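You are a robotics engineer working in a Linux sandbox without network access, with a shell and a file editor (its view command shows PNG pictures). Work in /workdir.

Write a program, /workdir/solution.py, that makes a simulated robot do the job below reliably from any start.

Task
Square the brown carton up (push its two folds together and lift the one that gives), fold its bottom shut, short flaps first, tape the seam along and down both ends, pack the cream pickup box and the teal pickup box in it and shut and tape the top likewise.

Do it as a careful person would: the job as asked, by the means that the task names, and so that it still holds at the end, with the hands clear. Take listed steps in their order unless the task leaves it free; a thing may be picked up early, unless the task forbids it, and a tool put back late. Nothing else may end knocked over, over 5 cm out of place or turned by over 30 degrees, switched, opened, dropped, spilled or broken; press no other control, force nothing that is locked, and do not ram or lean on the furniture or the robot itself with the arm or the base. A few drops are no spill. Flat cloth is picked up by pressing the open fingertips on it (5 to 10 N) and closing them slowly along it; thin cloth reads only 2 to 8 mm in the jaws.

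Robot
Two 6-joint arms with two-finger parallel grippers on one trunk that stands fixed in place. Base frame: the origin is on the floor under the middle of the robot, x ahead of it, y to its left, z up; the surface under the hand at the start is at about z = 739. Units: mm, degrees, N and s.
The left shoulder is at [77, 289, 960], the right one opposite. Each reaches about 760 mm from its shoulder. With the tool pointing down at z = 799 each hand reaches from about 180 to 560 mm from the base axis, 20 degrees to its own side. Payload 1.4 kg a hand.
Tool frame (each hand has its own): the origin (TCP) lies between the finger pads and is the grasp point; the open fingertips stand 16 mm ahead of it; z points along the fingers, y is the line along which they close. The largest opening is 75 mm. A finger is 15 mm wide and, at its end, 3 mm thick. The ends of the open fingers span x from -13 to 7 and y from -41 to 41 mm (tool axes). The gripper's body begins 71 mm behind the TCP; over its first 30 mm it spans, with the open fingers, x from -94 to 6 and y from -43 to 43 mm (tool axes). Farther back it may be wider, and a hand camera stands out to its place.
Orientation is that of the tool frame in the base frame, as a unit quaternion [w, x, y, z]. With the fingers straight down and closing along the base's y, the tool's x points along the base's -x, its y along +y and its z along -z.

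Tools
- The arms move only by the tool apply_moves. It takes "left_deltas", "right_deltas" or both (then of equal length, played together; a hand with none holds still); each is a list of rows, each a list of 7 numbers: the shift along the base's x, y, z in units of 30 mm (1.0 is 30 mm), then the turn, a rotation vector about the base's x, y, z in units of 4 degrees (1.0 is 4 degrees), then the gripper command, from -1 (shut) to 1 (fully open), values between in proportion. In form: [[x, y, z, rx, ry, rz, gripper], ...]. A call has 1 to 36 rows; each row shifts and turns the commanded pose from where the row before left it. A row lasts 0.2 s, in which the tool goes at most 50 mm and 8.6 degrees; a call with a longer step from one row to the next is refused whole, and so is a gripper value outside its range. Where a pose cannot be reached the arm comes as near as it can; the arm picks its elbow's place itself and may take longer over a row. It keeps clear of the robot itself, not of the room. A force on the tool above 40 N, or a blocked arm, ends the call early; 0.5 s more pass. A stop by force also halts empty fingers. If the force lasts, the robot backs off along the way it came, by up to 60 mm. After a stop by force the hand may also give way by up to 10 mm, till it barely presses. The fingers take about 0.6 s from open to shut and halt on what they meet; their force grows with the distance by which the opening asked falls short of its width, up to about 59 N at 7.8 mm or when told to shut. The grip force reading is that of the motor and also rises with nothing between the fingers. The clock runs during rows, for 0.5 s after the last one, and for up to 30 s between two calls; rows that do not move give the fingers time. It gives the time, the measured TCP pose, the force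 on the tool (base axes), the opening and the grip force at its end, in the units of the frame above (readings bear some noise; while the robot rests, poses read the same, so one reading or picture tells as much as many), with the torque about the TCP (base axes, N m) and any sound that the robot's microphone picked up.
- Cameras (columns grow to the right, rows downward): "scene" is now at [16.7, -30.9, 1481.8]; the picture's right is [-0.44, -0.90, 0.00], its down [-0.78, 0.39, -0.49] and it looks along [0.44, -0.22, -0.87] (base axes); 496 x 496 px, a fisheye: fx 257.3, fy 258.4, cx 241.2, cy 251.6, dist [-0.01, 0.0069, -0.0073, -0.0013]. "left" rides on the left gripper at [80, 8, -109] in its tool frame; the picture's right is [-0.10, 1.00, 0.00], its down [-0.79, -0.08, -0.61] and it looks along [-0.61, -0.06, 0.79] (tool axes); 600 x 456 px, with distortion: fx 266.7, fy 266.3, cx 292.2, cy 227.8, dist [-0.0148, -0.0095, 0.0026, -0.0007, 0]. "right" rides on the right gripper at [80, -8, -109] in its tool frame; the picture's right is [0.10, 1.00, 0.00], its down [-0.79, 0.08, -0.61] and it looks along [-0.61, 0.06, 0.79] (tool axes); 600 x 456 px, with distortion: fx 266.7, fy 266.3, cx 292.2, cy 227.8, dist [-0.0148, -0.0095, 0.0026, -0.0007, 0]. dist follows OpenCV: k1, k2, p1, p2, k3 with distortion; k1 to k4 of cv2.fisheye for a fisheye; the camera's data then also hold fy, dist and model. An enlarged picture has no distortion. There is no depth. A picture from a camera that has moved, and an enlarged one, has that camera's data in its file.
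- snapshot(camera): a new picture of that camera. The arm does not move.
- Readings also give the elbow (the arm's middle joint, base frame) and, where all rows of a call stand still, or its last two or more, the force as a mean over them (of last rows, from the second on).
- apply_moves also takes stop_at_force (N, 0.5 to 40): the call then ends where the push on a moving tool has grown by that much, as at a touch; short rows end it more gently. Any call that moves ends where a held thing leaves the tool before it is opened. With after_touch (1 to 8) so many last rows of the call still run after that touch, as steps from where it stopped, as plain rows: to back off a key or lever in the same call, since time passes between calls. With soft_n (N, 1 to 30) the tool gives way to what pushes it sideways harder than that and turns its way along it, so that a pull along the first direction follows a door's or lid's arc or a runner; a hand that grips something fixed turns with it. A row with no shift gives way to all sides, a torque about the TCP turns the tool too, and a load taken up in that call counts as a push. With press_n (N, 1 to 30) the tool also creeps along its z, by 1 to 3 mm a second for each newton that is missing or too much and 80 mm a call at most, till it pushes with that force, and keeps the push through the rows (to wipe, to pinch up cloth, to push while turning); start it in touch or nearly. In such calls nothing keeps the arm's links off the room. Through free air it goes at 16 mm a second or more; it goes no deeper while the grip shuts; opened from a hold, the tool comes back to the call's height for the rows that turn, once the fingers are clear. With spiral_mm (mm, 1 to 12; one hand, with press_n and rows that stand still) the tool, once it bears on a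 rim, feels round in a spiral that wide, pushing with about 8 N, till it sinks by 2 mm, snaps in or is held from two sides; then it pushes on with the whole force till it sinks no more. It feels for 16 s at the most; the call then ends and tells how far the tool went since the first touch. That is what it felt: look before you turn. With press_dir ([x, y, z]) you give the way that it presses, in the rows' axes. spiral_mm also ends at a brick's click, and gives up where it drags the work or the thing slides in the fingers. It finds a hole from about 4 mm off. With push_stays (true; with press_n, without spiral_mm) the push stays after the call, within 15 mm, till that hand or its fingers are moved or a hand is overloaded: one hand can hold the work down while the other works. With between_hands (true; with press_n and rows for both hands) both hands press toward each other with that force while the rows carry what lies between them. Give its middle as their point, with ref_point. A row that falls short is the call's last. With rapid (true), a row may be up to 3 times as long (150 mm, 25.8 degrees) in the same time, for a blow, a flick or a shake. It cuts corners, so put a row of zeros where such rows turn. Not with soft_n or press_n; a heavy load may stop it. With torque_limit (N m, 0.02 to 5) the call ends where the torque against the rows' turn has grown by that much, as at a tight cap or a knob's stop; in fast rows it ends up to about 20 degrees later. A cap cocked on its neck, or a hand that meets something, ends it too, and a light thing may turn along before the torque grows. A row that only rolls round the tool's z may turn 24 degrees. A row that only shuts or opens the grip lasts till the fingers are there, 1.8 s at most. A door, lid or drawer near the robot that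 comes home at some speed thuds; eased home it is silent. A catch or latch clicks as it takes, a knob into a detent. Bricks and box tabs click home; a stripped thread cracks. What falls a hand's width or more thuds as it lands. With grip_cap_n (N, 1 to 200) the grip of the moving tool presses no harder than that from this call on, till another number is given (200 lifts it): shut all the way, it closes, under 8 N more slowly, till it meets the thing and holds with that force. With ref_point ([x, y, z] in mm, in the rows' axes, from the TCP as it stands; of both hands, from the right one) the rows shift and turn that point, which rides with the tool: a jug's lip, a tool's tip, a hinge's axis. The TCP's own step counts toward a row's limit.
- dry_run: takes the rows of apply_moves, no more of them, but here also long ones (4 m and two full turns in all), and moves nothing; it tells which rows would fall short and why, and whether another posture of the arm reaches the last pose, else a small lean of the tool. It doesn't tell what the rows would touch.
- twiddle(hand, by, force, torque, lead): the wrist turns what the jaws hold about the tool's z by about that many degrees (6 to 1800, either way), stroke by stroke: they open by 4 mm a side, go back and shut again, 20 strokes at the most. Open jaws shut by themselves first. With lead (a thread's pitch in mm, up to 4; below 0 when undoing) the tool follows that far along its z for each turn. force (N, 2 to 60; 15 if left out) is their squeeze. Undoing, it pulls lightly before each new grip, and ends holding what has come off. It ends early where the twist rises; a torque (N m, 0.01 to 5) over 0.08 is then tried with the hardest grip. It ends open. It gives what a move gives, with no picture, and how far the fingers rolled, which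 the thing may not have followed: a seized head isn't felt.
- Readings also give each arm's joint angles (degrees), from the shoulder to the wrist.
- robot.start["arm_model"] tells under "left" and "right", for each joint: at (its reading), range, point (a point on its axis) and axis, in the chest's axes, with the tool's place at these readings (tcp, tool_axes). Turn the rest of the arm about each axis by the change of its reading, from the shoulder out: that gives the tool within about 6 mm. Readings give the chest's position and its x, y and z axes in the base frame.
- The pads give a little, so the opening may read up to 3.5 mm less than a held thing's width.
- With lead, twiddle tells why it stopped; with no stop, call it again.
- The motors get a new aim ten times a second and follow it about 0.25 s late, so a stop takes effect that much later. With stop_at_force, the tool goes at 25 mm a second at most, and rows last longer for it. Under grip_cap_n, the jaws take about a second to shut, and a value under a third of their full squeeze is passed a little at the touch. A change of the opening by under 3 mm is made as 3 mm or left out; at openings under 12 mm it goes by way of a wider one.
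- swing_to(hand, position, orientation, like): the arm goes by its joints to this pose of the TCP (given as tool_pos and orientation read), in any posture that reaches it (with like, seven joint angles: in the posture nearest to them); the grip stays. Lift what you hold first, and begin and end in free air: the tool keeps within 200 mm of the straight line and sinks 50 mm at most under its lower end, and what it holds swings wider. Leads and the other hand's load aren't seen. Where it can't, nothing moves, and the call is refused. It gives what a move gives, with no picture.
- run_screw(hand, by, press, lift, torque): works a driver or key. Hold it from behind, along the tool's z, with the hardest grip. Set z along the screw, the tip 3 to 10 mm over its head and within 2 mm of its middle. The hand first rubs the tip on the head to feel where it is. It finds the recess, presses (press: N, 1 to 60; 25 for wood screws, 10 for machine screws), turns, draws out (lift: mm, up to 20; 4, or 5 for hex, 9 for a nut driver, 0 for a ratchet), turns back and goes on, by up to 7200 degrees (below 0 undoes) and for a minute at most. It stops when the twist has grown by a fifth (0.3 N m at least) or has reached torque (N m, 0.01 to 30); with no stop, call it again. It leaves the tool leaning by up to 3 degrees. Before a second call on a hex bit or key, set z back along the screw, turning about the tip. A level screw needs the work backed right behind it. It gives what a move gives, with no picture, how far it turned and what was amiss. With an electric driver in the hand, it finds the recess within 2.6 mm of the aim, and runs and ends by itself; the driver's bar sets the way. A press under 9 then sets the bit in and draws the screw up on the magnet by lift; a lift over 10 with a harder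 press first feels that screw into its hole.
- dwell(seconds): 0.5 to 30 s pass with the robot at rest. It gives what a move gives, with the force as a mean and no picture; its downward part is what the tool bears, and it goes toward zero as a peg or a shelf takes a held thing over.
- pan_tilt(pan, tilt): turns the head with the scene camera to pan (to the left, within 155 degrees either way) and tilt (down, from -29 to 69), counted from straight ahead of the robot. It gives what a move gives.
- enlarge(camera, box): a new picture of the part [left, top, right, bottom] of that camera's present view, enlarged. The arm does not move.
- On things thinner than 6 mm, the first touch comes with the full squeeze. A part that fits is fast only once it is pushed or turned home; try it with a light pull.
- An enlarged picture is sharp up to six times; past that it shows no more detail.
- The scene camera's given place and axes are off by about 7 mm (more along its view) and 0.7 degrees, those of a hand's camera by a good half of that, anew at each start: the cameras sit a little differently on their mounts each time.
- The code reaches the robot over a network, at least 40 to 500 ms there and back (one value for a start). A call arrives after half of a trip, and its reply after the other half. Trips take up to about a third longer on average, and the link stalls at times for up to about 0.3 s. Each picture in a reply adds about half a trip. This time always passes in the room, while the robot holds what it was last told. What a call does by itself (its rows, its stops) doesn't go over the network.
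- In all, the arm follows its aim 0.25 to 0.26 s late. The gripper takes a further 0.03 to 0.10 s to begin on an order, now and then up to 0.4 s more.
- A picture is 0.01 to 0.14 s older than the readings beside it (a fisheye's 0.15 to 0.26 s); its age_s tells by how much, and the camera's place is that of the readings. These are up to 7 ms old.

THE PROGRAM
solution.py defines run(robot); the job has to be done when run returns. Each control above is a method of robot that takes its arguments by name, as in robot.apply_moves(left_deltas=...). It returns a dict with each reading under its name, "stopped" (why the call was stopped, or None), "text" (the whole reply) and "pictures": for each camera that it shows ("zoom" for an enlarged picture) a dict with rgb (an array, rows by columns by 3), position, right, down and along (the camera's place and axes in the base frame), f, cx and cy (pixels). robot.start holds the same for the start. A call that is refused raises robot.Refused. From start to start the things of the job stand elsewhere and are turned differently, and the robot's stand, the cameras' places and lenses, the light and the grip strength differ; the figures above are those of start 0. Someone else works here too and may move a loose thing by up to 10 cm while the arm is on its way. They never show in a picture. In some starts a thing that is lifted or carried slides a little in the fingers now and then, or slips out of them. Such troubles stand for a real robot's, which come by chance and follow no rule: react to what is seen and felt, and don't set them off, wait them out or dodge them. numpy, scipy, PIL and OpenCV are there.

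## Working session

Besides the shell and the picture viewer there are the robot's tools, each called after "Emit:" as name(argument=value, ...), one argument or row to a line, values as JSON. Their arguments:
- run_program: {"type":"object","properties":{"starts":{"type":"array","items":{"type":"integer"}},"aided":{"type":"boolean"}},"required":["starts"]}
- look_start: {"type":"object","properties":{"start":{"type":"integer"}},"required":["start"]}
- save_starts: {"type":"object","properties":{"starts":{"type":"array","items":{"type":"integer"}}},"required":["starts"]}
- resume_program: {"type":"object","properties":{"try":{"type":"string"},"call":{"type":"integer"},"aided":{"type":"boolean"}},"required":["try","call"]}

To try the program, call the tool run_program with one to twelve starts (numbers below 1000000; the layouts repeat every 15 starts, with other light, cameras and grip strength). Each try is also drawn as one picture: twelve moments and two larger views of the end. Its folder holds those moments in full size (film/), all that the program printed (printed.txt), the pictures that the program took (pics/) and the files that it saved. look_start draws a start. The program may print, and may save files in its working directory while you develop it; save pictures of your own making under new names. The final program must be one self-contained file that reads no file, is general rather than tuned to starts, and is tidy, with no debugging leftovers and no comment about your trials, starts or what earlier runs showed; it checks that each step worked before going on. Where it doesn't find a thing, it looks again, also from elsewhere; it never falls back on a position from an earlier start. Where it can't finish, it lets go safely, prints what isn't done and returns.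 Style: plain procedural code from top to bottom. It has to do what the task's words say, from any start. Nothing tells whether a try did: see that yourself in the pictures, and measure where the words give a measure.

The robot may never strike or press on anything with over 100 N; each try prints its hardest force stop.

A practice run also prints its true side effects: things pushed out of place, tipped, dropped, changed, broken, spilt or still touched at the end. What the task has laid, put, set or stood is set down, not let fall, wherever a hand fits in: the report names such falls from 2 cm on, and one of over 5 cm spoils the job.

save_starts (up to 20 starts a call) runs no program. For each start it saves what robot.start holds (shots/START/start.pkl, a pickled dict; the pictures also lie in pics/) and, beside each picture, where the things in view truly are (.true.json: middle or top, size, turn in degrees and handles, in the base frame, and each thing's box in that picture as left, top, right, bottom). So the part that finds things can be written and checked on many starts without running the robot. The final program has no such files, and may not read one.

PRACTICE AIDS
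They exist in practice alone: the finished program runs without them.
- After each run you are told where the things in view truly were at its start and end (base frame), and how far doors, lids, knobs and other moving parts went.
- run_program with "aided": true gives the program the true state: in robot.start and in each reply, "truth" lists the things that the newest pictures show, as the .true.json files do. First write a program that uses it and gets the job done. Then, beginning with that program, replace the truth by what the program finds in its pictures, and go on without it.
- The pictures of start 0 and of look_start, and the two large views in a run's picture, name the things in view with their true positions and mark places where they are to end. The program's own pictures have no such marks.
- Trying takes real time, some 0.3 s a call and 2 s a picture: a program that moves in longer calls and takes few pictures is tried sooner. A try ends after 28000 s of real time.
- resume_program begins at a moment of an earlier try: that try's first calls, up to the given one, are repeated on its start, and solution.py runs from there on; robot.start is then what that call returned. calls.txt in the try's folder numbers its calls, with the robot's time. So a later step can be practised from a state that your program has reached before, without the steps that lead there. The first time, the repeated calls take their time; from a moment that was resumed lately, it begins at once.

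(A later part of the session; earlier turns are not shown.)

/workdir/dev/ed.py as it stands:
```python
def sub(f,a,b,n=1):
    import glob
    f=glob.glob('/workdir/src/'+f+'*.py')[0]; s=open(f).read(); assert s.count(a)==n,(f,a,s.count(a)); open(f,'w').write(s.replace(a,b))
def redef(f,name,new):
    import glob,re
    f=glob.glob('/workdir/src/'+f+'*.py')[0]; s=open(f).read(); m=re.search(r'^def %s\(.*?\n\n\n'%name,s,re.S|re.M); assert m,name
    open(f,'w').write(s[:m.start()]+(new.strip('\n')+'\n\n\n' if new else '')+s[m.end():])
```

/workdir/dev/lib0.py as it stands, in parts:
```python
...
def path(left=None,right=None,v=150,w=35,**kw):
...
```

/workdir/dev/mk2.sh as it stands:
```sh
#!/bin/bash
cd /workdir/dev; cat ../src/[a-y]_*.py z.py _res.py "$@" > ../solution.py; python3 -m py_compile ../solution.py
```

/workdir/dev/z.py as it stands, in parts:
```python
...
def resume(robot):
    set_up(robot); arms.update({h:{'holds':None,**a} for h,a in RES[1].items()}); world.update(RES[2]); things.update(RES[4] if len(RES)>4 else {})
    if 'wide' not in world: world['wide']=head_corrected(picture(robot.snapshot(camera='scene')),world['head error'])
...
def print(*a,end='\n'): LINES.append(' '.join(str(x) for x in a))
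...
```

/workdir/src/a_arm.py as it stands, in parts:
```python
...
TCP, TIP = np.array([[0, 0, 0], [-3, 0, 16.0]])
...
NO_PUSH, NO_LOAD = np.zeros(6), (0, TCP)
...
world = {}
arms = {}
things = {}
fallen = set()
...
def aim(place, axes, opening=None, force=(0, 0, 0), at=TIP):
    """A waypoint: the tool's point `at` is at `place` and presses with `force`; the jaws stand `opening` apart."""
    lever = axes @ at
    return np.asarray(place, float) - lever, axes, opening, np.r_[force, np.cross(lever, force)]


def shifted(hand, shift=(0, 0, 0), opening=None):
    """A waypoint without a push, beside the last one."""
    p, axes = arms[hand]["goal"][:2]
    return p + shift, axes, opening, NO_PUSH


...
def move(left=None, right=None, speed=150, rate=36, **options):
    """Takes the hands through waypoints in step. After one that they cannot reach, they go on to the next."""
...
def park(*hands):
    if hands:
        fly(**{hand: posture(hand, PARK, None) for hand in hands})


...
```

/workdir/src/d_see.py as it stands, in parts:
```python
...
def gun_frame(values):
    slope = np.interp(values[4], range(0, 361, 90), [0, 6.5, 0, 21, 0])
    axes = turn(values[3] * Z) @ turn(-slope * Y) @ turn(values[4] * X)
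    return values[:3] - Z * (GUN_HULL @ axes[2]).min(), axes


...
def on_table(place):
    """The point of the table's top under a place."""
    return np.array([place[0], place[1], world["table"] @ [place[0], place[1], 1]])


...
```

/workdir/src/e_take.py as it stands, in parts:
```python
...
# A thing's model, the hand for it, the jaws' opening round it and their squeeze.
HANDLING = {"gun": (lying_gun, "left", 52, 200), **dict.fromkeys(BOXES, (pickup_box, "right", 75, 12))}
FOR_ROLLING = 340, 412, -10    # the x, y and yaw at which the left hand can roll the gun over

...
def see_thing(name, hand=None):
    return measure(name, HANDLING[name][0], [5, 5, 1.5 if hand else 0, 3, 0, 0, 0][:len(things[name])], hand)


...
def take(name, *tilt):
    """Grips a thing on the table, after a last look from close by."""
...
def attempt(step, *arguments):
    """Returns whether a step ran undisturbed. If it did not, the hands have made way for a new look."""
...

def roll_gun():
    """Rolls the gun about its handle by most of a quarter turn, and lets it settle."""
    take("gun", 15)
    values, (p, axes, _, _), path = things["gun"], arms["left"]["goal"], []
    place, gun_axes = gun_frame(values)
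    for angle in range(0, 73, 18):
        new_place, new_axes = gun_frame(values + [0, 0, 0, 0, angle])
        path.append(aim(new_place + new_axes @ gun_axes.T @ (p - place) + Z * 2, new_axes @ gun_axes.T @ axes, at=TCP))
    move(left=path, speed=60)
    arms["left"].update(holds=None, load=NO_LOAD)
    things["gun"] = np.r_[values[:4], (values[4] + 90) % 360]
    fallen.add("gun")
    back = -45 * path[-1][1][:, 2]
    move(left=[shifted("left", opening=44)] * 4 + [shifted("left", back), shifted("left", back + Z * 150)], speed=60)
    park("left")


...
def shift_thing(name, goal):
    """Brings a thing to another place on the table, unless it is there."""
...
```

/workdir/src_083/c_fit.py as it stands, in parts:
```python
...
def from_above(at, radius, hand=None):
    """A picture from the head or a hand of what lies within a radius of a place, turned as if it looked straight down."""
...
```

View /workdir/m.png

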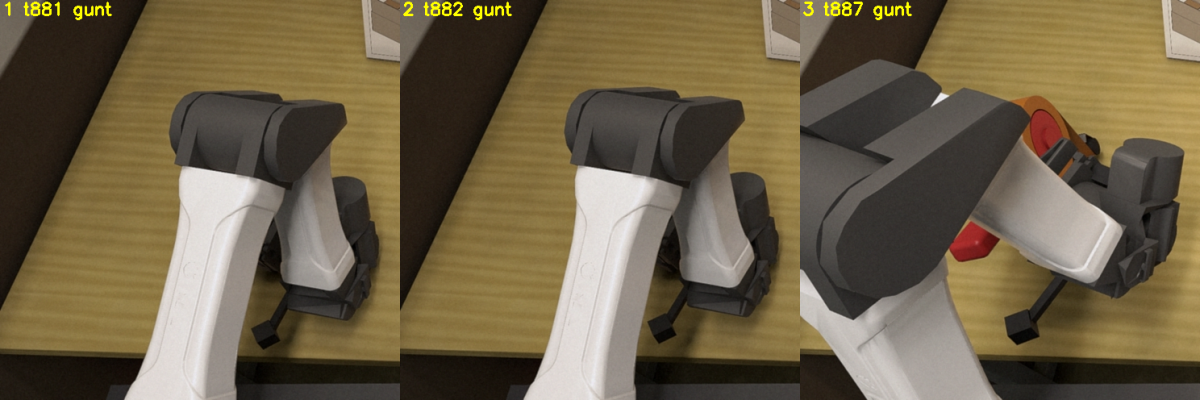

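```bash
cd /workdir/dev; cat > _e.py <<'E'
from ed import *
redef('e','roll_gun','''def roll_gun(angle):
    """Rolls the gun about its handle till it tips, and lets it settle."""
    take("gun", 15)
    values, (p, axes, _, _), path = things["gun"], arms["left"]["goal"], []
    place, gun_axes = gun_frame(values)
    for part in np.linspace(0, angle, 5):
        new_place, new_axes = gun_frame(values + [0, 0, 0, 0, part])
        path.append(aim(new_place + new_axes @ gun_axes.T @ (p - place) + Z * 2, new_axes @ gun_axes.T @ axes, at=TCP))
    move(left=path, speed=60)
    arms["left"].update(holds=None, load=NO_LOAD)
    fallen.add("gun")
    back = -70 * path[-1][1][:, 2]
    move(left=[shifted("left", opening=46)] * 3 + [shifted("left", back), shifted("left", back + Z * 130)], speed=60)
    park("left")
''')
sub('e','        roll_gun()','        roll_gun({90: -42, 180: 76, 270: 45}[things[name][4]])')
sub('e','340, 412, -10','345, 400, -10')
sub('d','np.interp(values[4], range(0, 361, 90), [0, 6.5, 0, 21, 0])','np.interp(values[4], range(0, 360, 90), [0, 6.5, 0, 21], period=360)')
E
python3 _e.py; cat > f19.py <<'E'
def gunt(tag):
    from_above(on_table([400,300]),440); from_above(things['gun'][:3]+[80,0,40],250); v=world['seen'].get('red tape gun'); print(tag,len(PICS)-1,things['gun'].round(),[v[k] for k in ('yaw','tilt','handles')] if v else None)
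    return v
def main(robot):
    resume(robot); goal=np.r_[on_table([367,536]),-33,0]
    attempt(roll_gun,-74); see_thing('gun'); v=gunt('A')
    things['gun']=np.r_[things['gun'][:4],270] if things['gun'][4]==270 else np.r_[on_table(np.array(v['handles'][0])-[7,0,0]),v['yaw'],270]
    attempt(roll_gun,-45); see_thing('gun'); v=gunt('B')
    if things['gun'][4]==180:
        shift_thing('gun',goal); gunt('C')
E
./mk2.sh f19.py
```

```text
(no output)
```

Emit:
resume_program(
  try="086_start14",
  call=487,
  aided=true,
)

```text
start 14: the program ran to its end; ended at 887 s after 9 calls; force stops 1, the hardest at 50 N; side effects: none; picture: runs/088_start14/film.png
truly, at the start (base frame, mm): cream pickup box middle [401.0, -122.0, 747.0], turned 26.0 degrees; brown carton inside top [316.0, 193.0, 804.0], turned -104.0 degrees; teal pickup box middle [493.0, -18.0, 747.0], turned 155.0 degrees; brown carton right wall middle [312.0, 19.0, 734.0], turned to 2.0 degrees (shut 90.0, open 0.0); brown carton right top flap middle [387.0, -1.0, 734.0], turned to -0.0 degrees (shut 90.0, open 0.0); brown carton back wall middle [320.0, 48.0, 741.0], turned to 178.0 degrees (shut 90.0, open 0.0); brown carton back top flap middle [399.0, 28.0, 741.0], turned to 0.0 degrees (shut 90.0, open 0.0); brown carton right bottom flap middle [237.0, 38.0, 734.0], turned to -0.0 degrees (shut 90.0, open 0.0); brown carton back bottom flap middle [241.0, 68.0, 741.0], turned to 0.0 degrees (shut 90.0, open 0.0); brown carton left bottom flap middle [287.0, 232.0, 738.0], turned to 0.0 degrees (shut 90.0, open 0.0); brown carton left wall middle [362.0, 213.0, 738.0], turned to 2.0 degrees (shut 90.0, open 0.0); brown carton front bottom flap middle [276.0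, 204.0, 732.0], turned to 0.0 degrees (shut 90.0, open 0.0); brown carton left top flap middle [437.0, 193.0, 738.0], turned to 0.0 degrees (shut 90.0, open 0.0); brown carton front top flap middle [433.0, 163.0, 732.0], turned to 0.0 degrees (shut 90.0, open 0.0); green jack plug middle [521.0, -378.0, 772.0], turned -92.0 degrees; red tape gun middle [469.0, 512.0, 759.0], turned -22.0 degrees
truly, at the end (base frame, mm): brown carton middle [356.0, 100.0, 847.0], turned -148.0 degrees; cream pickup box middle [338.0, -274.0, 747.0], turned 27.0 degrees; brown carton inside top [395.0, 40.0, 886.0], turned -148.0 degrees; teal pickup box middle [582.0, -250.0, 747.0], turned 156.0 degrees; red tape gun middle [483.0, 418.0, 759.0], turned -62.0 degrees; green jack plug middle [521.0, -378.0, 772.0], turned -92.0 degrees; yellow jack plug middle [519.0, -438.0, 772.0], turned -92.0 degrees; red jack plug middle [517.0, -498.0, 772.0], turned -92.0 degrees; brown carton back bottom flap middle [419.0, 3.0, 915.0], turned to 51.0 degrees (shut 90.0, open 0.0); brown carton front top flap middle [357.0, 100.0, 765.0], turned to 0.8 degrees (shut 90.0, open 0.0); brown carton left top flap middle [482.0, 94.0, 769.0], turned to -0.4 degrees (shut 90.0, open 0.0); brown carton back wall middle [434.0, -20.0, 847.0], turned to 89.5 degrees (shut 90.0, open 0.0); brown carton right bottom flap middle [339.0, 5.0, 887.0], turned to 92.8 degrees (shut 90.0, open 0.0); brown carton right wall middle [309.0, -14.0, 847.0], turned to 90.5 degrees (shut 90.0, open 0.0); brown carton left wall middle [482.0, 94.0, 847.0], turned to 90.5 degrees (shut 90.0, open 0.0); brown carton left bottom flap middle [452.0, 75.0, 886.0], turned to 93.5 degrees (shut 90.0, open 0.0)
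truly, parts that move: brown carton right wall turns from 90 (shut) to 0 (open) degrees: 2 at the start, 2 to 90.5 on the way, 90.5 at the end; brown carton right top flap turns from 90 (shut) to 0 (open) degrees: -0 at the start, -0 to -0 on the way, -0 at the end; brown carton back wall turns from 90 (shut) to 0 (open) degrees: 178 at the start, 89.5 to 178 on the way, 89.5 at the end; brown carton back top flap turns from 90 (shut) to 0 (open) degrees: 0 at the start, 0 to 0 on the way, 0 at the end; brown carton right bottom flap turns from 90 (shut) to 0 (open) degrees: -0 at the start, -0 to 92.8 on the way, 92.8 at the end; brown carton back bottom flap turns from 90 (shut) to 0 (open) degrees: 0 at the start, 0 to 51 on the way, 51 at the end; brown carton left bottom flap turns from 90 (shut) to 0 (open) degrees: 0 at the start, 0 to 93.5 on the way, 93.5 at the end; brown carton left wall turns from 90 (shut) to 0 (open) degrees: 2 at the start, 2 to 90.5 on the way, 90.5 at the end
FAILED an arm stopped in row 6 (left hand): the arm was blocked; the commanded pose is now the measured one
```

```bash
cd /workdir/dev; cut -c1-160 ../runs/088_start14/lines.txt | sed 's/lying_gun //' | awk '/^t/{printf "%s; ",$0; next} {print}'
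```

```text
> t870 roll_gun 
t871 #0 329 414 726 -10 0 0.59 ; !!! reach (-20, 'left', 4, array([ 42.,  79.,  64., 108., -57.,  95.])) [('g', 1920), ('roll_gun', 1013)]
!!! reach (-49, 'left', 4, array([ 49.,  71.,  45., 137., -50.,  99.])) [('g', 1920), ('roll_gun', 1017)]
  !! t882 stopped in row 6 (left hand): the force on the tool passed its limit at 50 N (the readings are from after the stop); the commanded pose is now the mea
!!! back_out t882 an arm stopped in row 6 (left hand): the force on the tool p
!!! reach (-28, 'left', 4, array([ 46.,  66.,  47., 116., -58.,  88.])) [('back_out', 1930), ('back_out', 961)]
  !! t885 stopped in row 12 (left hand): the arm was blocked; the commanded pose is now the measured one
!!! back_out t885 an arm stopped in row 12 (left hand): the arm was blocked; t
!!! reach (-24, 'left', 4, array([ 49.,  72.,  36., 112., -54.,  96.])) [('back_out', 1930), ('back_out', 961)]
  !! t887 stopped in row 6 (left hand): the arm was blocked; the commanded pose is now the measured one
FAILED an arm stopped in row 6 (left hand): the arm was blocked; the commanded pose is now the measured one
```

```bash
cd /workdir; wc -l src/*.py; cat src/a_arm.py
```

```text
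  330 src/a_arm.py
  173 src/b_cam.py
  119 src/c_fit.py
  259 src/d_see.py
  317 src/e_take.py
  109 src/f_square.py
  199 src/g_fold.py
  176 src/h_tape.py
  112 src/i_pack.py
   48 src/j_run.py
 1842 total
"""Erects a flat carton, tapes its bottom, packs two boxes in it and tapes its top.

Units are mm, degrees, N and s. Poses are true poses in the base frame unless they are called readings.
"""
import contextlib
import itertools

import cv2
import numpy as np
from scipy.spatial.transform import Rotation

X, Y, Z = np.eye(3)
HANDS = ("left", "right")
SIDE = {"left": 1, "right": -1}

# Joints: azimuth, shoulder, elbow, wrist pitch, wrist yaw, roll.
LOW = np.array([-140, -88, 16, -88, -88, -118.0])
HIGH = np.array([140, 118, 175, 88, 88, 118.0])
GIVE = np.degrees(1 / np.array([80, 80, 80, 10, 10, 10.0]))   # degrees per N m
STICTION = np.array([0.28, 0.7, 0.55, 0.43, 0.5, 0.38])       # degrees by which a joint trails its command
WRIST = np.array([-44, 0, -166.3])                            # in the tool frame
TCP, TIP = np.array([[0, 0, 0], [-3, 0, 16.0]])
TOE, HEEL = TIP + 10 * X, TIP - 10 * X                        # the tip's corners toward and away from the camera
NO_PUSH, NO_LOAD = np.zeros(6), (0, TCP)
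PARK = (12, 5, 88, 70, 0, 0)

world = {}
arms = {}
things = {}
fallen = set()


class Failed(Exception):
    """A step could not be done."""


class Disturbed(Failed):
    """A step was broken off: an arm was stopped, or a thing has slipped or been moved."""


# ---------------------------------------------------------------- geometry

def unit(v):
    v = np.asarray(v, float)
    return v / np.linalg.norm(v, axis=-1, keepdims=True)


def norm(v):
    return np.linalg.norm(v, axis=-1)


def sin(a):
    return np.sin(np.radians(a))


def cos(a):
    return np.cos(np.radians(a))


def wrap(a, period=360):
    return (a + period / 2) % period - period / 2


def heading(a):
    return np.array([cos(a), sin(a), 0.0])


def azimuth(v):
    return float(np.degrees(np.arctan2(v[1], v[0])))


def turn(vector):
    return Rotation.from_rotvec(np.radians(vector)).as_matrix()


def turn_of(matrix):
    return np.degrees(Rotation.from_matrix(matrix).as_rotvec())


def frame(z, x):
    """Tool axes with the fingers along z and the camera toward x."""
    z = unit(z)
    x = unit(x - z * (x @ z))
    return np.column_stack([x, np.cross(z, x), z])


def leaning(toward, tilt):
    """Tool axes with the fingers tilted from straight down toward a level direction, the camera underneath."""
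    return frame(toward * sin(tilt) - Z * cos(tilt), -toward * cos(tilt) - Z * sin(tilt))


# ---------------------------------------------------------------- the arms' model

def forward(hand, q):
    """The tool's position and axes, and a point and the axis of each joint."""
    base = world["chest"] + [60, 300 * SIDE[hand], 0]
    out, across = heading(q[0]), heading(q[0] + 90)
    bend, pitch = q[1] + q[2], q[1] + q[2] + q[3] - 90
    shoulder = base + 20 * out
    elbow = shoulder + 264 * (out * sin(q[1]) + Z * cos(q[1]))
    forearm = elbow + out * (245 * sin(bend) - 60 * cos(bend)) + Z * (245 * cos(bend) + 60 * sin(bend))
    ahead, up = out * cos(pitch) - Z * sin(pitch), out * sin(pitch) + Z * cos(pitch)
    wrist = forearm + 74 * ahead
    z, side = ahead * cos(q[4]) + across * sin(q[4]), across * cos(q[4]) - ahead * sin(q[4])
    axes = np.column_stack([side * sin(q[5]) - up * cos(q[5]), side * cos(q[5]) + up * sin(q[5]), z])
    return (wrist - axes @ WRIST, axes, np.array([base, shoulder, elbow, forearm, wrist, wrist]),
            np.array([Z, across, across, across, up, z]))


def inverse(hand, p, axes):
    """The joint angles for a pose, and how far they are from their limits (below 0: out of reach)."""
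    wrist = p + axes @ WRIST - world["chest"] - [60, 300 * SIDE[hand], 0]
    az = azimuth(wrist)
    local = turn(-az * Z) @ axes
    yaw = np.degrees(np.arcsin(np.clip(local[1, 2], -1, 1)))
    pitch = np.degrees(np.arctan2(-local[2, 2], local[0, 2]))
    x = (turn(pitch * Y) @ turn(yaw * Z)).T @ local[:, 0]
    r, height = np.hypot(wrist[0], wrist[1]) - 20 - 74 * cos(pitch), wrist[2] + 74 * sin(pitch)
    upper, lower = 264, np.hypot(245, 60)
    d = np.clip(np.hypot(r, height), 30, upper + lower - 1)
    shoulder = np.degrees(np.arctan2(r, height) - np.arccos((upper ** 2 + d * d - lower ** 2) / (2 * upper * d)))
    elbow = 180 + np.degrees(np.arctan2(60, 245) - np.arccos((upper ** 2 + lower ** 2 - d * d) / (2 * upper * lower)))
    q = np.array([az, shoulder, elbow, wrap(pitch + 90 - shoulder - elbow), yaw, np.degrees(np.arctan2(x[1], -x[2]))])
    beyond = np.hypot(r, height) - d
    return q, -beyond if beyond > 0 else min((q - LOW).min(), (HIGH - q).min())


def from_shoulder(hand, place):
    return np.array([place[0] - 60, place[1] - 300 * SIDE[hand], 0])


def torques(hand, q, push):
    """The joint torques that the arm's weight puts on it, and those that a push and the load in the hand call for."""
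    p, axes, points, pins = forward(hand, q)
    masses = [((points[1] + points[2]) / 2, 12, 1), ((points[2] + points[3]) / 2, 9, 2), (points[4], 4, 3),
              (p + axes @ [-44, 0, -130], 3.5, 4), (p + axes @ [-35, 0, -80], 6, 5)]
    levers = np.cross(pins, Z)
    own = sum(((at - points) * levers).sum(1) * weight * (np.arange(6) <= link) for at, weight, link in masses)
    weight, at = arms[hand]["load"]
    asked = np.cross(pins, p - points) @ push[:3] + pins @ push[3:] - ((p + axes @ at - points) * levers).sum(1) * weight
    return own / 1000, asked / 1000


def flex(torque):
    """How far the links lie past their motors under these torques."""
    return 0.07 * GIVE * torque + 0.17 * np.tanh(torque / 0.15)


def reading(hand):
    w, x, y, z = world["reply"][hand + "_orientation"]
    return np.array(world["reply"][hand + "_tool_pos"], float), Rotation.from_quat([x, y, z, w]).as_matrix()


def gap(hand):
    return world["reply"][hand + "_finger_gap"]


def strain(hand):
    """The torques that the soft joints bear, told from how far they stand off their commands."""
    arm = arms[hand]
    return (inverse(hand, *arm["command"])[0] - inverse(hand, *reading(hand))[0] - arm["lag"]) / GIVE


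def where(hand, at=None):
    """The tool's true pose, or the true place of a point of it."""
    q = inverse(hand, *reading(hand))[0]
    p, axes = forward(hand, q + arms[hand]["offset"] + flex(torques(hand, q, NO_PUSH)[0] - strain(hand)))[:2]
    p = p + arms[hand]["stand"]
    return (p, axes) if at is None else p + axes @ at


# ---------------------------------------------------------------- moving

def aim(place, axes, opening=None, force=(0, 0, 0), at=TIP):
    """A waypoint: the tool's point `at` is at `place` and presses with `force`; the jaws stand `opening` apart."""
    lever = axes @ at
    return np.asarray(place, float) - lever, axes, opening, np.r_[force, np.cross(lever, force)]


def shifted(hand, shift=(0, 0, 0), opening=None):
    """A waypoint without a push, beside the last one."""
    p, axes = arms[hand]["goal"][:2]
    return p + shift, axes, opening, NO_PUSH


def lowest(axes):
    """The lowest corner of the shut fingertips."""
    return min((corner + side * Y for corner in (TOE, HEEL) for side in (-3, 3)), key=lambda corner: axes[2] @ corner)


def leeway(hand, waypoints):
    """Like margin, but also minding the wall on the left, the robot's front beam and the arm's own foot."""
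    worst = margin(hand, waypoints)
    for p, axes, *_ in waypoints:
        parts = np.array([*forward(hand, inverse(hand, p, axes)[0])[2][3:5], p + axes @ [-50, 0, -86], p + axes @ [80, 0, -109]])
        from_wall = (world["wall"][0] - parts) @ world["wall"][1] - [90, 75, 65, 35]
        from_beam = np.maximum(parts[:, 0] - 150, parts[:, 2] - 925) - [45, 45, 50, 20]
        from_foot = max(norm(from_shoulder(hand, parts[3] - arms[hand]["stand"])) - 192, parts[3, 2] - 872)
        worst = min(worst, from_wall.min() / 2, from_beam.min() / 2, from_foot / 2)
    return worst


def margin(hand, waypoints):
    return min(inverse(hand, *w[:2])[1] for w in waypoints)


def command_for(hand, p, axes, push):
    """The command that brings the tool truly to a pose, allowing for offsets, softness and friction."""
    arm = arms[hand]
    q = inverse(hand, p - arm["stand"], axes)[0]
    own, asked = torques(hand, q, push)
    motor = q - arm["offset"] - flex(own - asked)
    arm["lag"] = np.clip(arm["lag"] + 2 * (motor - arm["motor"]), -STICTION, STICTION)
    arm["motor"] = motor
    return forward(hand, np.clip(motor + GIVE * asked + arm["lag"], LOW + 1, HIGH - 1))[:2]


def send(rows, **options):
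    """Plays rows of apply_moves. Returns whether all of them ran."""
    for first in range(0, len(next(iter(rows.values()))), 36):
        part = {hand: np.array(rows[hand][first:first + 36]) for hand in rows}
        reply = world["reply"] = world["robot"].apply_moves(**{hand + "_deltas": part[hand].tolist() for hand in part}, **options)
        if reply["stopped"]:
            after_stop(reply["stopped"], all(hand in rows and arms[hand]["goal"][3].any() for hand in HANDS))
            return False
        if "out of reach" in reply["text"] or "would meet" in reply["text"]:
            for hand in rows:
                take_stock(hand, arms[hand]["goal"][3])
            return False
        for hand in rows:
            for row in part[hand]:
                p, axes = arms[hand]["command"]
                arms[hand]["command"] = p + row[:3] * 30, turn(row[3:6] * 4) @ axes
    return True


def after_stop(why, squeezing):
    """Notes where a lost thing fell. Only hands that seem blocked by the thing between them may go on."""
    for hand, arm in arms.items():
        take_stock(hand)
        if arm["holds"] and "left the tool" in why and hand + " hand" in why:
            (name, grasp), (p, axes) = arm["holds"], where(hand)
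            swing, values = axes @ grasp[1].T, things[name]
            things[name] = np.r_[on_table(p + swing @ (values[:3] - grasp[0])), azimuth(swing @ heading(values[3])), values[4:]]
            arm.update(holds=None, load=NO_LOAD)
            take_stock(hand)
            fallen.add(name)
    if not (squeezing and "blocked (hand on" in why):
        raise Disturbed("an arm " + why)


def take_stock(hand, push=NO_PUSH):
    """Starts the bookkeeping of a hand afresh from its readings."""
    arm, q = arms[hand], inverse(hand, *reading(hand))[0]
    arm.update(command=forward(hand, q + GIVE * torques(hand, q, push)[1])[:2], lag=np.zeros(6), motor=q)
    arm["goal"] = (*where(hand), arm["goal"][2], push)


def move(left=None, right=None, speed=150, rate=36, **options):
    """Takes the hands through waypoints in step. After one that they cannot reach, they go on to the next."""
    paths = {hand: path if isinstance(path, list) else [path] for hand, path in zip(HANDS, (left, right)) if path}
    last = {hand: arms[hand]["command"] for hand in paths}
    rows = {hand: [] for hand in paths}
    for i in range(max(len(path) for path in paths.values())):
        legs = {}
        for hand, path in paths.items():
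            a, b = arms[hand]["goal"], path[min(i, len(path) - 1)]
            b = arms[hand]["goal"] = (b[0], b[1], a[2] if b[2] is None else b[2], b[3])
            legs[hand] = a, b, turn_of(b[1] @ a[1].T)
        count = max(1 + int(5 * max(norm(b[0] - a[0]) / speed, norm(twist) / rate, norm(b[3][:3] - a[3][:3]) / 16))
                    for a, b, twist in legs.values())
        for s in np.arange(1, count + 1) / count:
            steps = {}
            for hand, (a, b, twist) in legs.items():
                p, axes = command_for(hand, a[0] + s * (b[0] - a[0]), turn(s * twist) @ a[1], a[3] + s * (b[3] - a[3]))
                steps[hand] = np.r_[(p - last[hand][0]) / 30, turn_of(axes @ last[hand][1].T) / 4]
                last[hand] = p, axes
            parts = max(1 + int(max(norm(step[:3]) / 1.6, norm(step[3:]) / 2.1)) for step in steps.values())
            for hand, step in steps.items():
                rows[hand] += [np.r_[step / parts, np.clip(legs[hand][1][2] / 37.5 - 1, -1, 1)]] * parts
    if not send(rows, **options):
        lead = max(paths, key=lambda hand: len(paths[hand]))
        passed = 1 + np.argmin([norm(waypoint[0] - where(lead)[0]) for waypoint in paths[lead]])
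        if passed < len(paths[lead]):
            move(**{hand: path[passed:] or path[-1] for hand, path in paths.items()}, speed=speed, rate=rate, **options)


def move_both(pairs, **how):
    move([pair[0] for pair in pairs], [pair[1] for pair in pairs], **how)


def by_joints(hand, waypoint):
    """Waypoints that lead from the last one to this one with all joints turning evenly."""
    a, b = inverse(hand, *arms[hand]["goal"][:2])[0], inverse(hand, *waypoint[:2])[0]
    return [(*forward(hand, a + (b - a) * s)[:2], waypoint[2], NO_PUSH) for s in (0.2, 0.4, 0.6, 0.8)] + [waypoint]


def posture(hand, q, opening=0):
    """The waypoint at the left arm's joint angles q, mirrored for the right arm."""
    side = SIDE[hand]
    return (*forward(hand, np.array(q, float) * [side, 1, 1, 1, side, side])[:2], opening, NO_PUSH)


def fly(**goals):
    """Takes hands through free air to their goals, and there corrects the bookkeeping of their commands."""
    move(**{hand: by_joints(hand, goal) for hand, goal in goals.items()}, speed=220, rate=42)
    for hand, goal in goals.items():
        arm = arms[hand]
        (p, axes), (due, due_axes) = reading(hand), forward(hand, arm["motor"])[:2]
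        if norm(p - due) > 4 or norm(turn_of(axes @ due_axes.T)) > 1.2:
            arm["command"] = arm["command"][0] + p - due, axes @ due_axes.T @ arm["command"][1]


def park(*hands):
    if hands:
        fly(**{hand: posture(hand, PARK, None) for hand in hands})


def wait(seconds):
    world["reply"] = world["robot"].dwell(seconds=seconds)


def set_up(robot):
    world.update({"robot": robot, "reply": robot.start, "chest": np.array(robot.start["chest position"], float), "taped ends": 0})
    for hand in HANDS:
        arms[hand] = {"offset": np.zeros(6), "mount": np.zeros(6), "stand": np.zeros(3), "load": NO_LOAD, "holds": None,
                      "goal": (None, None, gap(hand))}
        take_stock(hand)
```

```bash
cd /workdir; cat src/e_take.py
```

```text
# ---------------------------------------------------------------- taking and putting down the boxes and the gun

# A thing's model, the hand for it, the jaws' opening round it and their squeeze.
HANDLING = {"gun": (lying_gun, "left", 52, 200), **dict.fromkeys(BOXES, (pickup_box, "right", 75, 12))}
FOR_ROLLING = 345, 400, -10    # the x, y and yaw at which the left hand can roll the gun over


def raised(waypoint, height, opening=None):
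    return waypoint[0] + Z * height, waypoint[1], opening, NO_PUSH


def box_grasp(values, tilt=PACKING_TILT):
    """Across the box, with the camera toward the end that suits the right arm."""
    radial = azimuth(from_shoulder("right", values))
    return aim(values[:3] + Z * (values[6] - 3), leaning(heading(radial + wrap(values[3] - radial, 180)), tilt), at=TCP)


def gun_grasp(values, tilt=-15):
    """On the handle, leaning away from the roll. With a tilt below 0, as for taping, the camera is toward the roll."""
    place, axes = gun_frame(values)
    spot = place + axes[:, 0] * (48 if tilt < 0 else min(35, 7 + tilt))
    return aim([*spot[:2], max(spot[2], values[2] + GUN_HEIGHT) - 8], leaning(np.sign(tilt) * heading(values[3]), tilt), at=TCP)


def grasp_on(name, values, *tilt):
    return (gun_grasp if name == "gun" else box_grasp)(values, *tilt)


def ease(name, values, *tilt):
    """How easily a thing that lies so can be taken; below 0 it cannot."""
    return leeway(HANDLING[name][1], [raised(grasp_on(name, values, *tilt), height) for height in (0, 100)])


def see_thing(name, hand=None):
    return measure(name, HANDLING[name][0], [5, 5, 1.5 if hand else 0, 3, 0, 0, 0][:len(things[name])], hand)


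def gun_load(place, axes, tool_place=TCP, tool_axes=np.eye(3)):
    return GUN_WEIGHT, (place + axes @ GUN_MASS_AT - tool_place) @ tool_axes


def take(name, *tilt):
    """Grips a thing on the table, after a last look from close by."""
    _, hand, opening, squeeze = HANDLING[name]
    for _ in range(6):
        before = things[name]
        if ease(name, before, *tilt) < -8:
            raise Disturbed("the %s is out of reach" % name)
        fly(**{hand: raised(grasp_on(name, before, *tilt), 85, opening)})
        values = see_thing(name, hand)
        grasp = grasp_on(name, values, *tilt)
        if norm(where(hand)[0] - raised(grasp, 85)[0]) > 20 or norm(turn_of(where(hand)[1] @ grasp[1].T)) > 12:
            continue
        move(**{hand: raised(grasp, 45)})
        move(**{hand: grasp}, speed=70)
        if where(hand)[0][2] < grasp[0][2] + 5:
            move(**{hand: [shifted(hand, opening=0)] * 8}, grip_cap_n=squeeze)
            if abs(gap(hand) - (25 if name == "gun" else values[5])) < 8:
                arms[hand].update(holds=(name, grasp), load=gun_load(*gun_frame(values), *grasp[:2]) if name == "gun" else (BOX_WEIGHT, TCP))
                return
        move(**{hand: [shifted(hand, opening=opening)] * 3 + [raised(grasp, 85)]})
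    raise Disturbed("the %s could not be gripped" % name)


def let_go(hand, place):
    """Lowers what a hand holds till it stands, and draws the open hand up."""
    opening = HANDLING[arms[hand]["holds"][0]][2]
    move(**{hand: raised(place, 12)}, speed=90)
    move(**{hand: raised(place, 0)}, speed=30)
    arms[hand].update(holds=None, load=NO_LOAD)
    move(**{hand: [raised(place, -1)] * 2 + [raised(place, -1, opening)] * 4})
    move(**{hand: raised(place, 85)}, grip_cap_n=200)


def back_out():
    """Takes the hands off the carton, sets down what they hold where it was taken, and parks them."""
    for hand in [hand for hand in HANDS if norm(where(hand)[0] - posture(hand, PARK)[0]) > 40]:
        opening = 30 if 1 < gap(hand) < 12 else None
        back = -40 * where(hand)[1][:, 2]
        move(**{hand: [shifted(hand, opening=opening)] * 3 + [shifted(hand, back + Z * up) for up in (10, 130)]}, speed=70)
    park(*[hand for hand in HANDS if not arms[hand]["holds"]])
    for hand in [hand for hand in HANDS if arms[hand]["holds"]]:
        fly(**{hand: raised(arms[hand]["holds"][1], 170)})
        let_go(hand, arms[hand]["holds"][1])
        park(hand)


def attempt(step, *arguments):
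    """Returns whether a step ran undisturbed. If it did not, the hands have made way for a new look."""
    try:
        step(*arguments)
        return True
    except Disturbed:
        try:
            back_out()
        except Disturbed:
            back_out()
        return False


def lies_at(name, goal):
    now, due = (corners(HANDLING[name][0](values)).mean(0) for values in (things[name], goal))
    turned = wrap(things[name][3:5] - goal[3:5]) if name == "gun" else wrap(things[name][3:4] - goal[3], 180)
    return norm(now - due) < 20 and norm(turned) < 8


def best_tilt(name, goal):
    """How easily a thing can be carried to a goal, and the hand's tilt for that."""
    tilts = (-15, -5, 28, 40, 15) if name == "gun" else (0, 8, -8, 16, -16, 24, 32, 40)
    return max(((min(10, ease(name, things[name], tilt), ease(name, goal, tilt)), tilt) for tilt in tilts), key=lambda option: option[0])


def carry(name, goal):
    tilt = best_tilt(name, goal)[1]
    hand, height, place = HANDLING[name][1], 15 if name == "gun" else 45, grasp_on(name, goal, tilt)
    take(name, tilt)
    move(**{hand: [shifted(hand, Z * height), raised(place, height)]}, speed=90)
    let_go(hand, place)
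    things[name] = goal
    see_thing(name, hand)
    park(hand)


def roll_gun(angle):
    """Rolls the gun about its handle till it tips, and lets it settle."""
    take("gun", 15)
    values, (p, axes, _, _), path = things["gun"], arms["left"]["goal"], []
    place, gun_axes = gun_frame(values)
    for part in np.linspace(0, angle, 5):
        new_place, new_axes = gun_frame(values + [0, 0, 0, 0, part])
        path.append(aim(new_place + new_axes @ gun_axes.T @ (p - place) + Z * 2, new_axes @ gun_axes.T @ axes, at=TCP))
    move(left=path, speed=60)
    arms["left"].update(holds=None, load=NO_LOAD)
    fallen.add("gun")
    back = -70 * path[-1][1][:, 2]
    move(left=[shifted("left", opening=46)] * 3 + [shifted("left", back), shifted("left", back + Z * 130)], speed=60)
    park("left")


def swing_gun(angle):
    """Pushes the gun's handle round its roll with the fingertips."""
    values, away = things["gun"], from_shoulder("left", things["gun"])
    fingers = leaning(unit(away), np.interp(norm(away), [400, 700], [0, 55]))[:, 2]

    def beside(side, share, off, up):
        there = swung(values, share * angle)
        return aim(there[:3] + heading(there[3] + 90) * np.sign(angle) * off + Z * up, frame(fingers, np.cross(away, Z) * side), 0)

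    steps = [(0, 35, 110), (0, 35, 18), (0, 14, 18), (0.5, 14, 18), (1, 14, 18), (1, 35, 18), (1, 35, 110)]
    path = max(([beside(side, *step) for step in steps] for side in (1, -1)), key=lambda option: leeway("left", option))
    fly(left=path[0])
    move(left=path, speed=60)
    things["gun"] = swung(values, angle)
    park("left")


def move_toward(name, goal, least_ease):
    """One step toward having a thing at its goal. The gun is first turned to where it can be gripped, and right side up."""
    if name == "gun" and things[name][4]:
        goal = np.r_[on_table(FOR_ROLLING), FOR_ROLLING[2], things[name][4]]
    twist = wrap(goal[3] - things[name][3])
    if lies_at(name, goal):
        roll_gun({90: -42, 180: 76, 270: 45}[things[name][4]])
    elif name == "gun" and best_tilt(name, goal)[0] < least_ease and abs(twist) > 10:
        swing_gun(np.clip(twist, -45, 45))
    else:
        carry(name, goal)


def shift_thing(name, goal):
    """Brings a thing to another place on the table, unless it is there."""
    setbacks = 0
    for _ in range(12):
        if lies_at(name, goal):
            return
        setbacks += not attempt(move_toward, name, goal, 4 * setbacks - 3)
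        see_thing(name)
    raise Failed("the %s could not be put in its place" % name)


# ---------------------------------------------------------------- making room

def bare_table(pic, own):
    """The part of a picture that shows bare table, going by the colour round the part `own`."""
    mix = np.array([[0.1, 0.1, 0.1], [1, -1, 0], [0, 1, -1]]).T
    fine, coarse = (np.log(rgb + 15.0) @ mix for rgb in (cv2.GaussianBlur(pic["rgb"], (0, 0), 1.2), cv2.medianBlur(pic["rgb"], 25)))
    usual = np.median(coarse[(cv2.dilate(own.astype(np.uint8), np.ones((41, 41))) > 0) & ~own], 0)
    return (norm(fine - coarse) < 0.08) & (norm(coarse - usual) < 0.16) | own


def free_place(name, needed):
    """A near place for a thing that is bare, outside the needed areas and easy to reach; where it lies, if that will do."""
    values = see_thing(name)
    body, middle = corners(HANDLING[name][0](values)), values[:3]
    foot, pic = body * [1, 1, 0] + Z * values[2], from_above(middle, 340)
    taken = np.any([outline(pic, corners(area[None]) * [1, 1, 0] + Z * values[2], 0) for area in needed], 0)
    if ease(name, values) > 5 and (taken & outline(pic, foot, 0)).sum() < 150:
        return values
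    covered, elbow_room = ~bare_table(pic, outline(pic, np.r_[body, foot], 12)), outline(pic, middle[None], 52)
    shifts = sheet(np.array([340, 340, 0]), -Y * 340 / 56, -X * 340 / 56, 112, 112)
    options = []
    for twist in range(-100, 101, 5):
        shape = outline(pic, (foot - middle) @ turn(twist * Z).T + middle, 10)
        overlap = sum(weight * cv2.filter2D(np.float32(mask), -1, np.float32(part))[::5, ::5]
                      for weight, mask, part in ((0.3, taken, shape), (2, covered, shape | elbow_room)))
        costs = norm(shifts) + abs(twist) + overlap
        options += [(cost, *shift, twist) for cost, shift in zip(costs[costs < 1500], shifts[costs < 1500])]
    least, best = np.inf, None
    for cost, *shift, twist in sorted(options):
        if cost > least:
            break
        goal = np.r_[on_table(middle + shift), values[3] + twist, values[4:]]
        cost += np.interp(ease(name, goal), [2, 6, 12], [500, 120, 0], left=np.inf)
        if cost < least:
            least, best = cost, goal
    if best is None:
        raise Failed("there is no room to put the %s aside" % name)
    return best


def make_room(names, also_needed=()):
    """Moves things out of the carton's and the hands' way, to where they can be taken for packing or taping."""
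    needed = [block([world["middle"], 43, 0], np.eye(3), (200, 514, 1)), block(work_place(18) - X * 15, np.eye(3), (270, 464, 1))]
    for name in sorted(names, key=lambda name: -abs(things[name][1])):
        shift_thing(name, free_place(name, [*needed, *also_needed]))


def work_place(y):
    return on_table([min(world["middle"], 375), y])


def flat_middle(values):
    return values[:3] + heading(values[3]) * WIDTH / 2


def next_slide(values):
    """The flat carton's values along its next slide toward the place for squaring, and the line across which it is held."""
    rest = wrap(-90 - values[3])
    lines = [line for line in (0, 180, 90, -90) if abs(wrap(line - rest)) < 56]
    twist, line = max(((np.clip(rest, -48 - wrap(line - rest), 48 - wrap(line - rest)), line) for line in lines),
                      key=lambda option: option[0] * rest)
    way = (on_table([world["middle"], -22]) - flat_middle(values)) * (1 if twist == rest else 0.5)
    return [np.r_[flat_middle(values) + s * way - heading(values[3] + s * twist) * WIDTH / 2, values[3] + s * twist, values[4]]
            for s in np.linspace(0, 1, 7)], line


def slide_grip(values, line, out=0, up=0, squeeze=0):
    """Both hands' fingertips at opposite edges of the flat carton."""
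    across, half = heading(values[3] + line), (LENGTH + WIDTH) / 2 if line % 180 == 0 else LONG_HINGE + FLAP
    grip = []
    for hand, side in SIDE.items():
        edge = on_table(flat_middle(values) - side * across * half)
        if side * cos(line) < -0.5:
            edge = edge + WIDTH * (heading(values[3]) * (cos(values[4]) - 1) + Z * max(0, sin(values[4] - 6)))
        away = from_shoulder(hand, edge)
        axes = frame(leaning(unit(away), np.interp(norm(away), [420, 580], [0, 40]))[:, 2], side * (Y - across))
        grip.append(aim(edge - side * across * out + Z * (up + axes[2] @ (HEEL - lowest(axes))), axes, 0, side * across * squeeze, HEEL))
    return grip


def swept_areas(values):
    """What the flat carton and the fingertips pass over on the way to the place for squaring."""
    areas = []
    for _ in range(4):
        path, line = next_slide(values)
        areas += [block(flat_middle(step), turn(step[3] * Z), (360, 253, 1)) for step in path]
        areas += [block(tip[0], np.eye(3), (50, 50, 1)) for step in path[::6] for tip in slide_grip(step, line, 20)]
        values = path[-1]
    return areas


def off_middle(values):
    """How far the lying carton is from the place for squaring; up to 1 will do."""
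    return max(abs(wrap(values[3] + 90)) / 7, norm(flat_middle(values)[:2] - [world["middle"], -15]) / 22)


def touch_table(pair):
    """Lowers both hands' fingertips to waypoints on the table till it stops them, and corrects their heights by that."""
    move_both([[raised(waypoint, 10) for waypoint in pair]], speed=80)
    going = {hand: (waypoint, where(hand)[0][2] - 10) for hand, waypoint in zip(HANDS, pair)}
    if any(level > waypoint[0][2] + 10 for waypoint, level in going.values()):
        raise Disturbed("something lies under the fingertips")
    for height in range(6, -13, -3):
        move(**{hand: raised(waypoint, height) for hand, (waypoint, _) in going.items()}, speed=12)
        for hand in [hand for hand, (_, level) in going.items() if where(hand)[0][2] - level > height + 3.5]:
            arm, tip = arms[hand], where(hand, lowest(where(hand)[1]))
            excess = np.clip(tip[2] - on_table(tip)[2], -7, 7)
            arm.update(stand=arm["stand"] - Z * excess, mount=arm["mount"] - [0, 0, excess, 0, 0, 0], goal=raised(arm["goal"], -excess, 0))
            del going[hand]
        if not going:
            return


def slide(values):
    path, line = next_slide(values)
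    fly(**dict(zip(HANDS, slide_grip(values, line, 18, 75))))
    check_carton(lying_carton)
    touch_table(slide_grip(values, line, 18))
    move_both([slide_grip(values, line, *step) for step in ((18, 2), (0, 2, 3), (0, 1, 7))], speed=30)
    move_both([slide_grip(step, line, 0, 1, 7) for step in path[1:]], speed=50)
    move_both([slide_grip(path[-1], line, *step) for step in ((0, 2, 2), (15, 8), (18, 75))], speed=100)
    things["carton"] = path[-1]


def slide_carton():
    """Slides the flat carton between the fingertips to the middle, with its folds to the left and right."""
    way_is_clear = False
    for _ in range(9):
        values = measure("carton", lying_carton, [8, 8, 0, 4, 0])
        if not way_is_clear:
            make_room(HANDLING, swept_areas(values))
        if off_middle(values) < 1:
            return
        way_is_clear = attempt(slide, values)
    raise Failed("the flat carton could not be slid to the middle")
```

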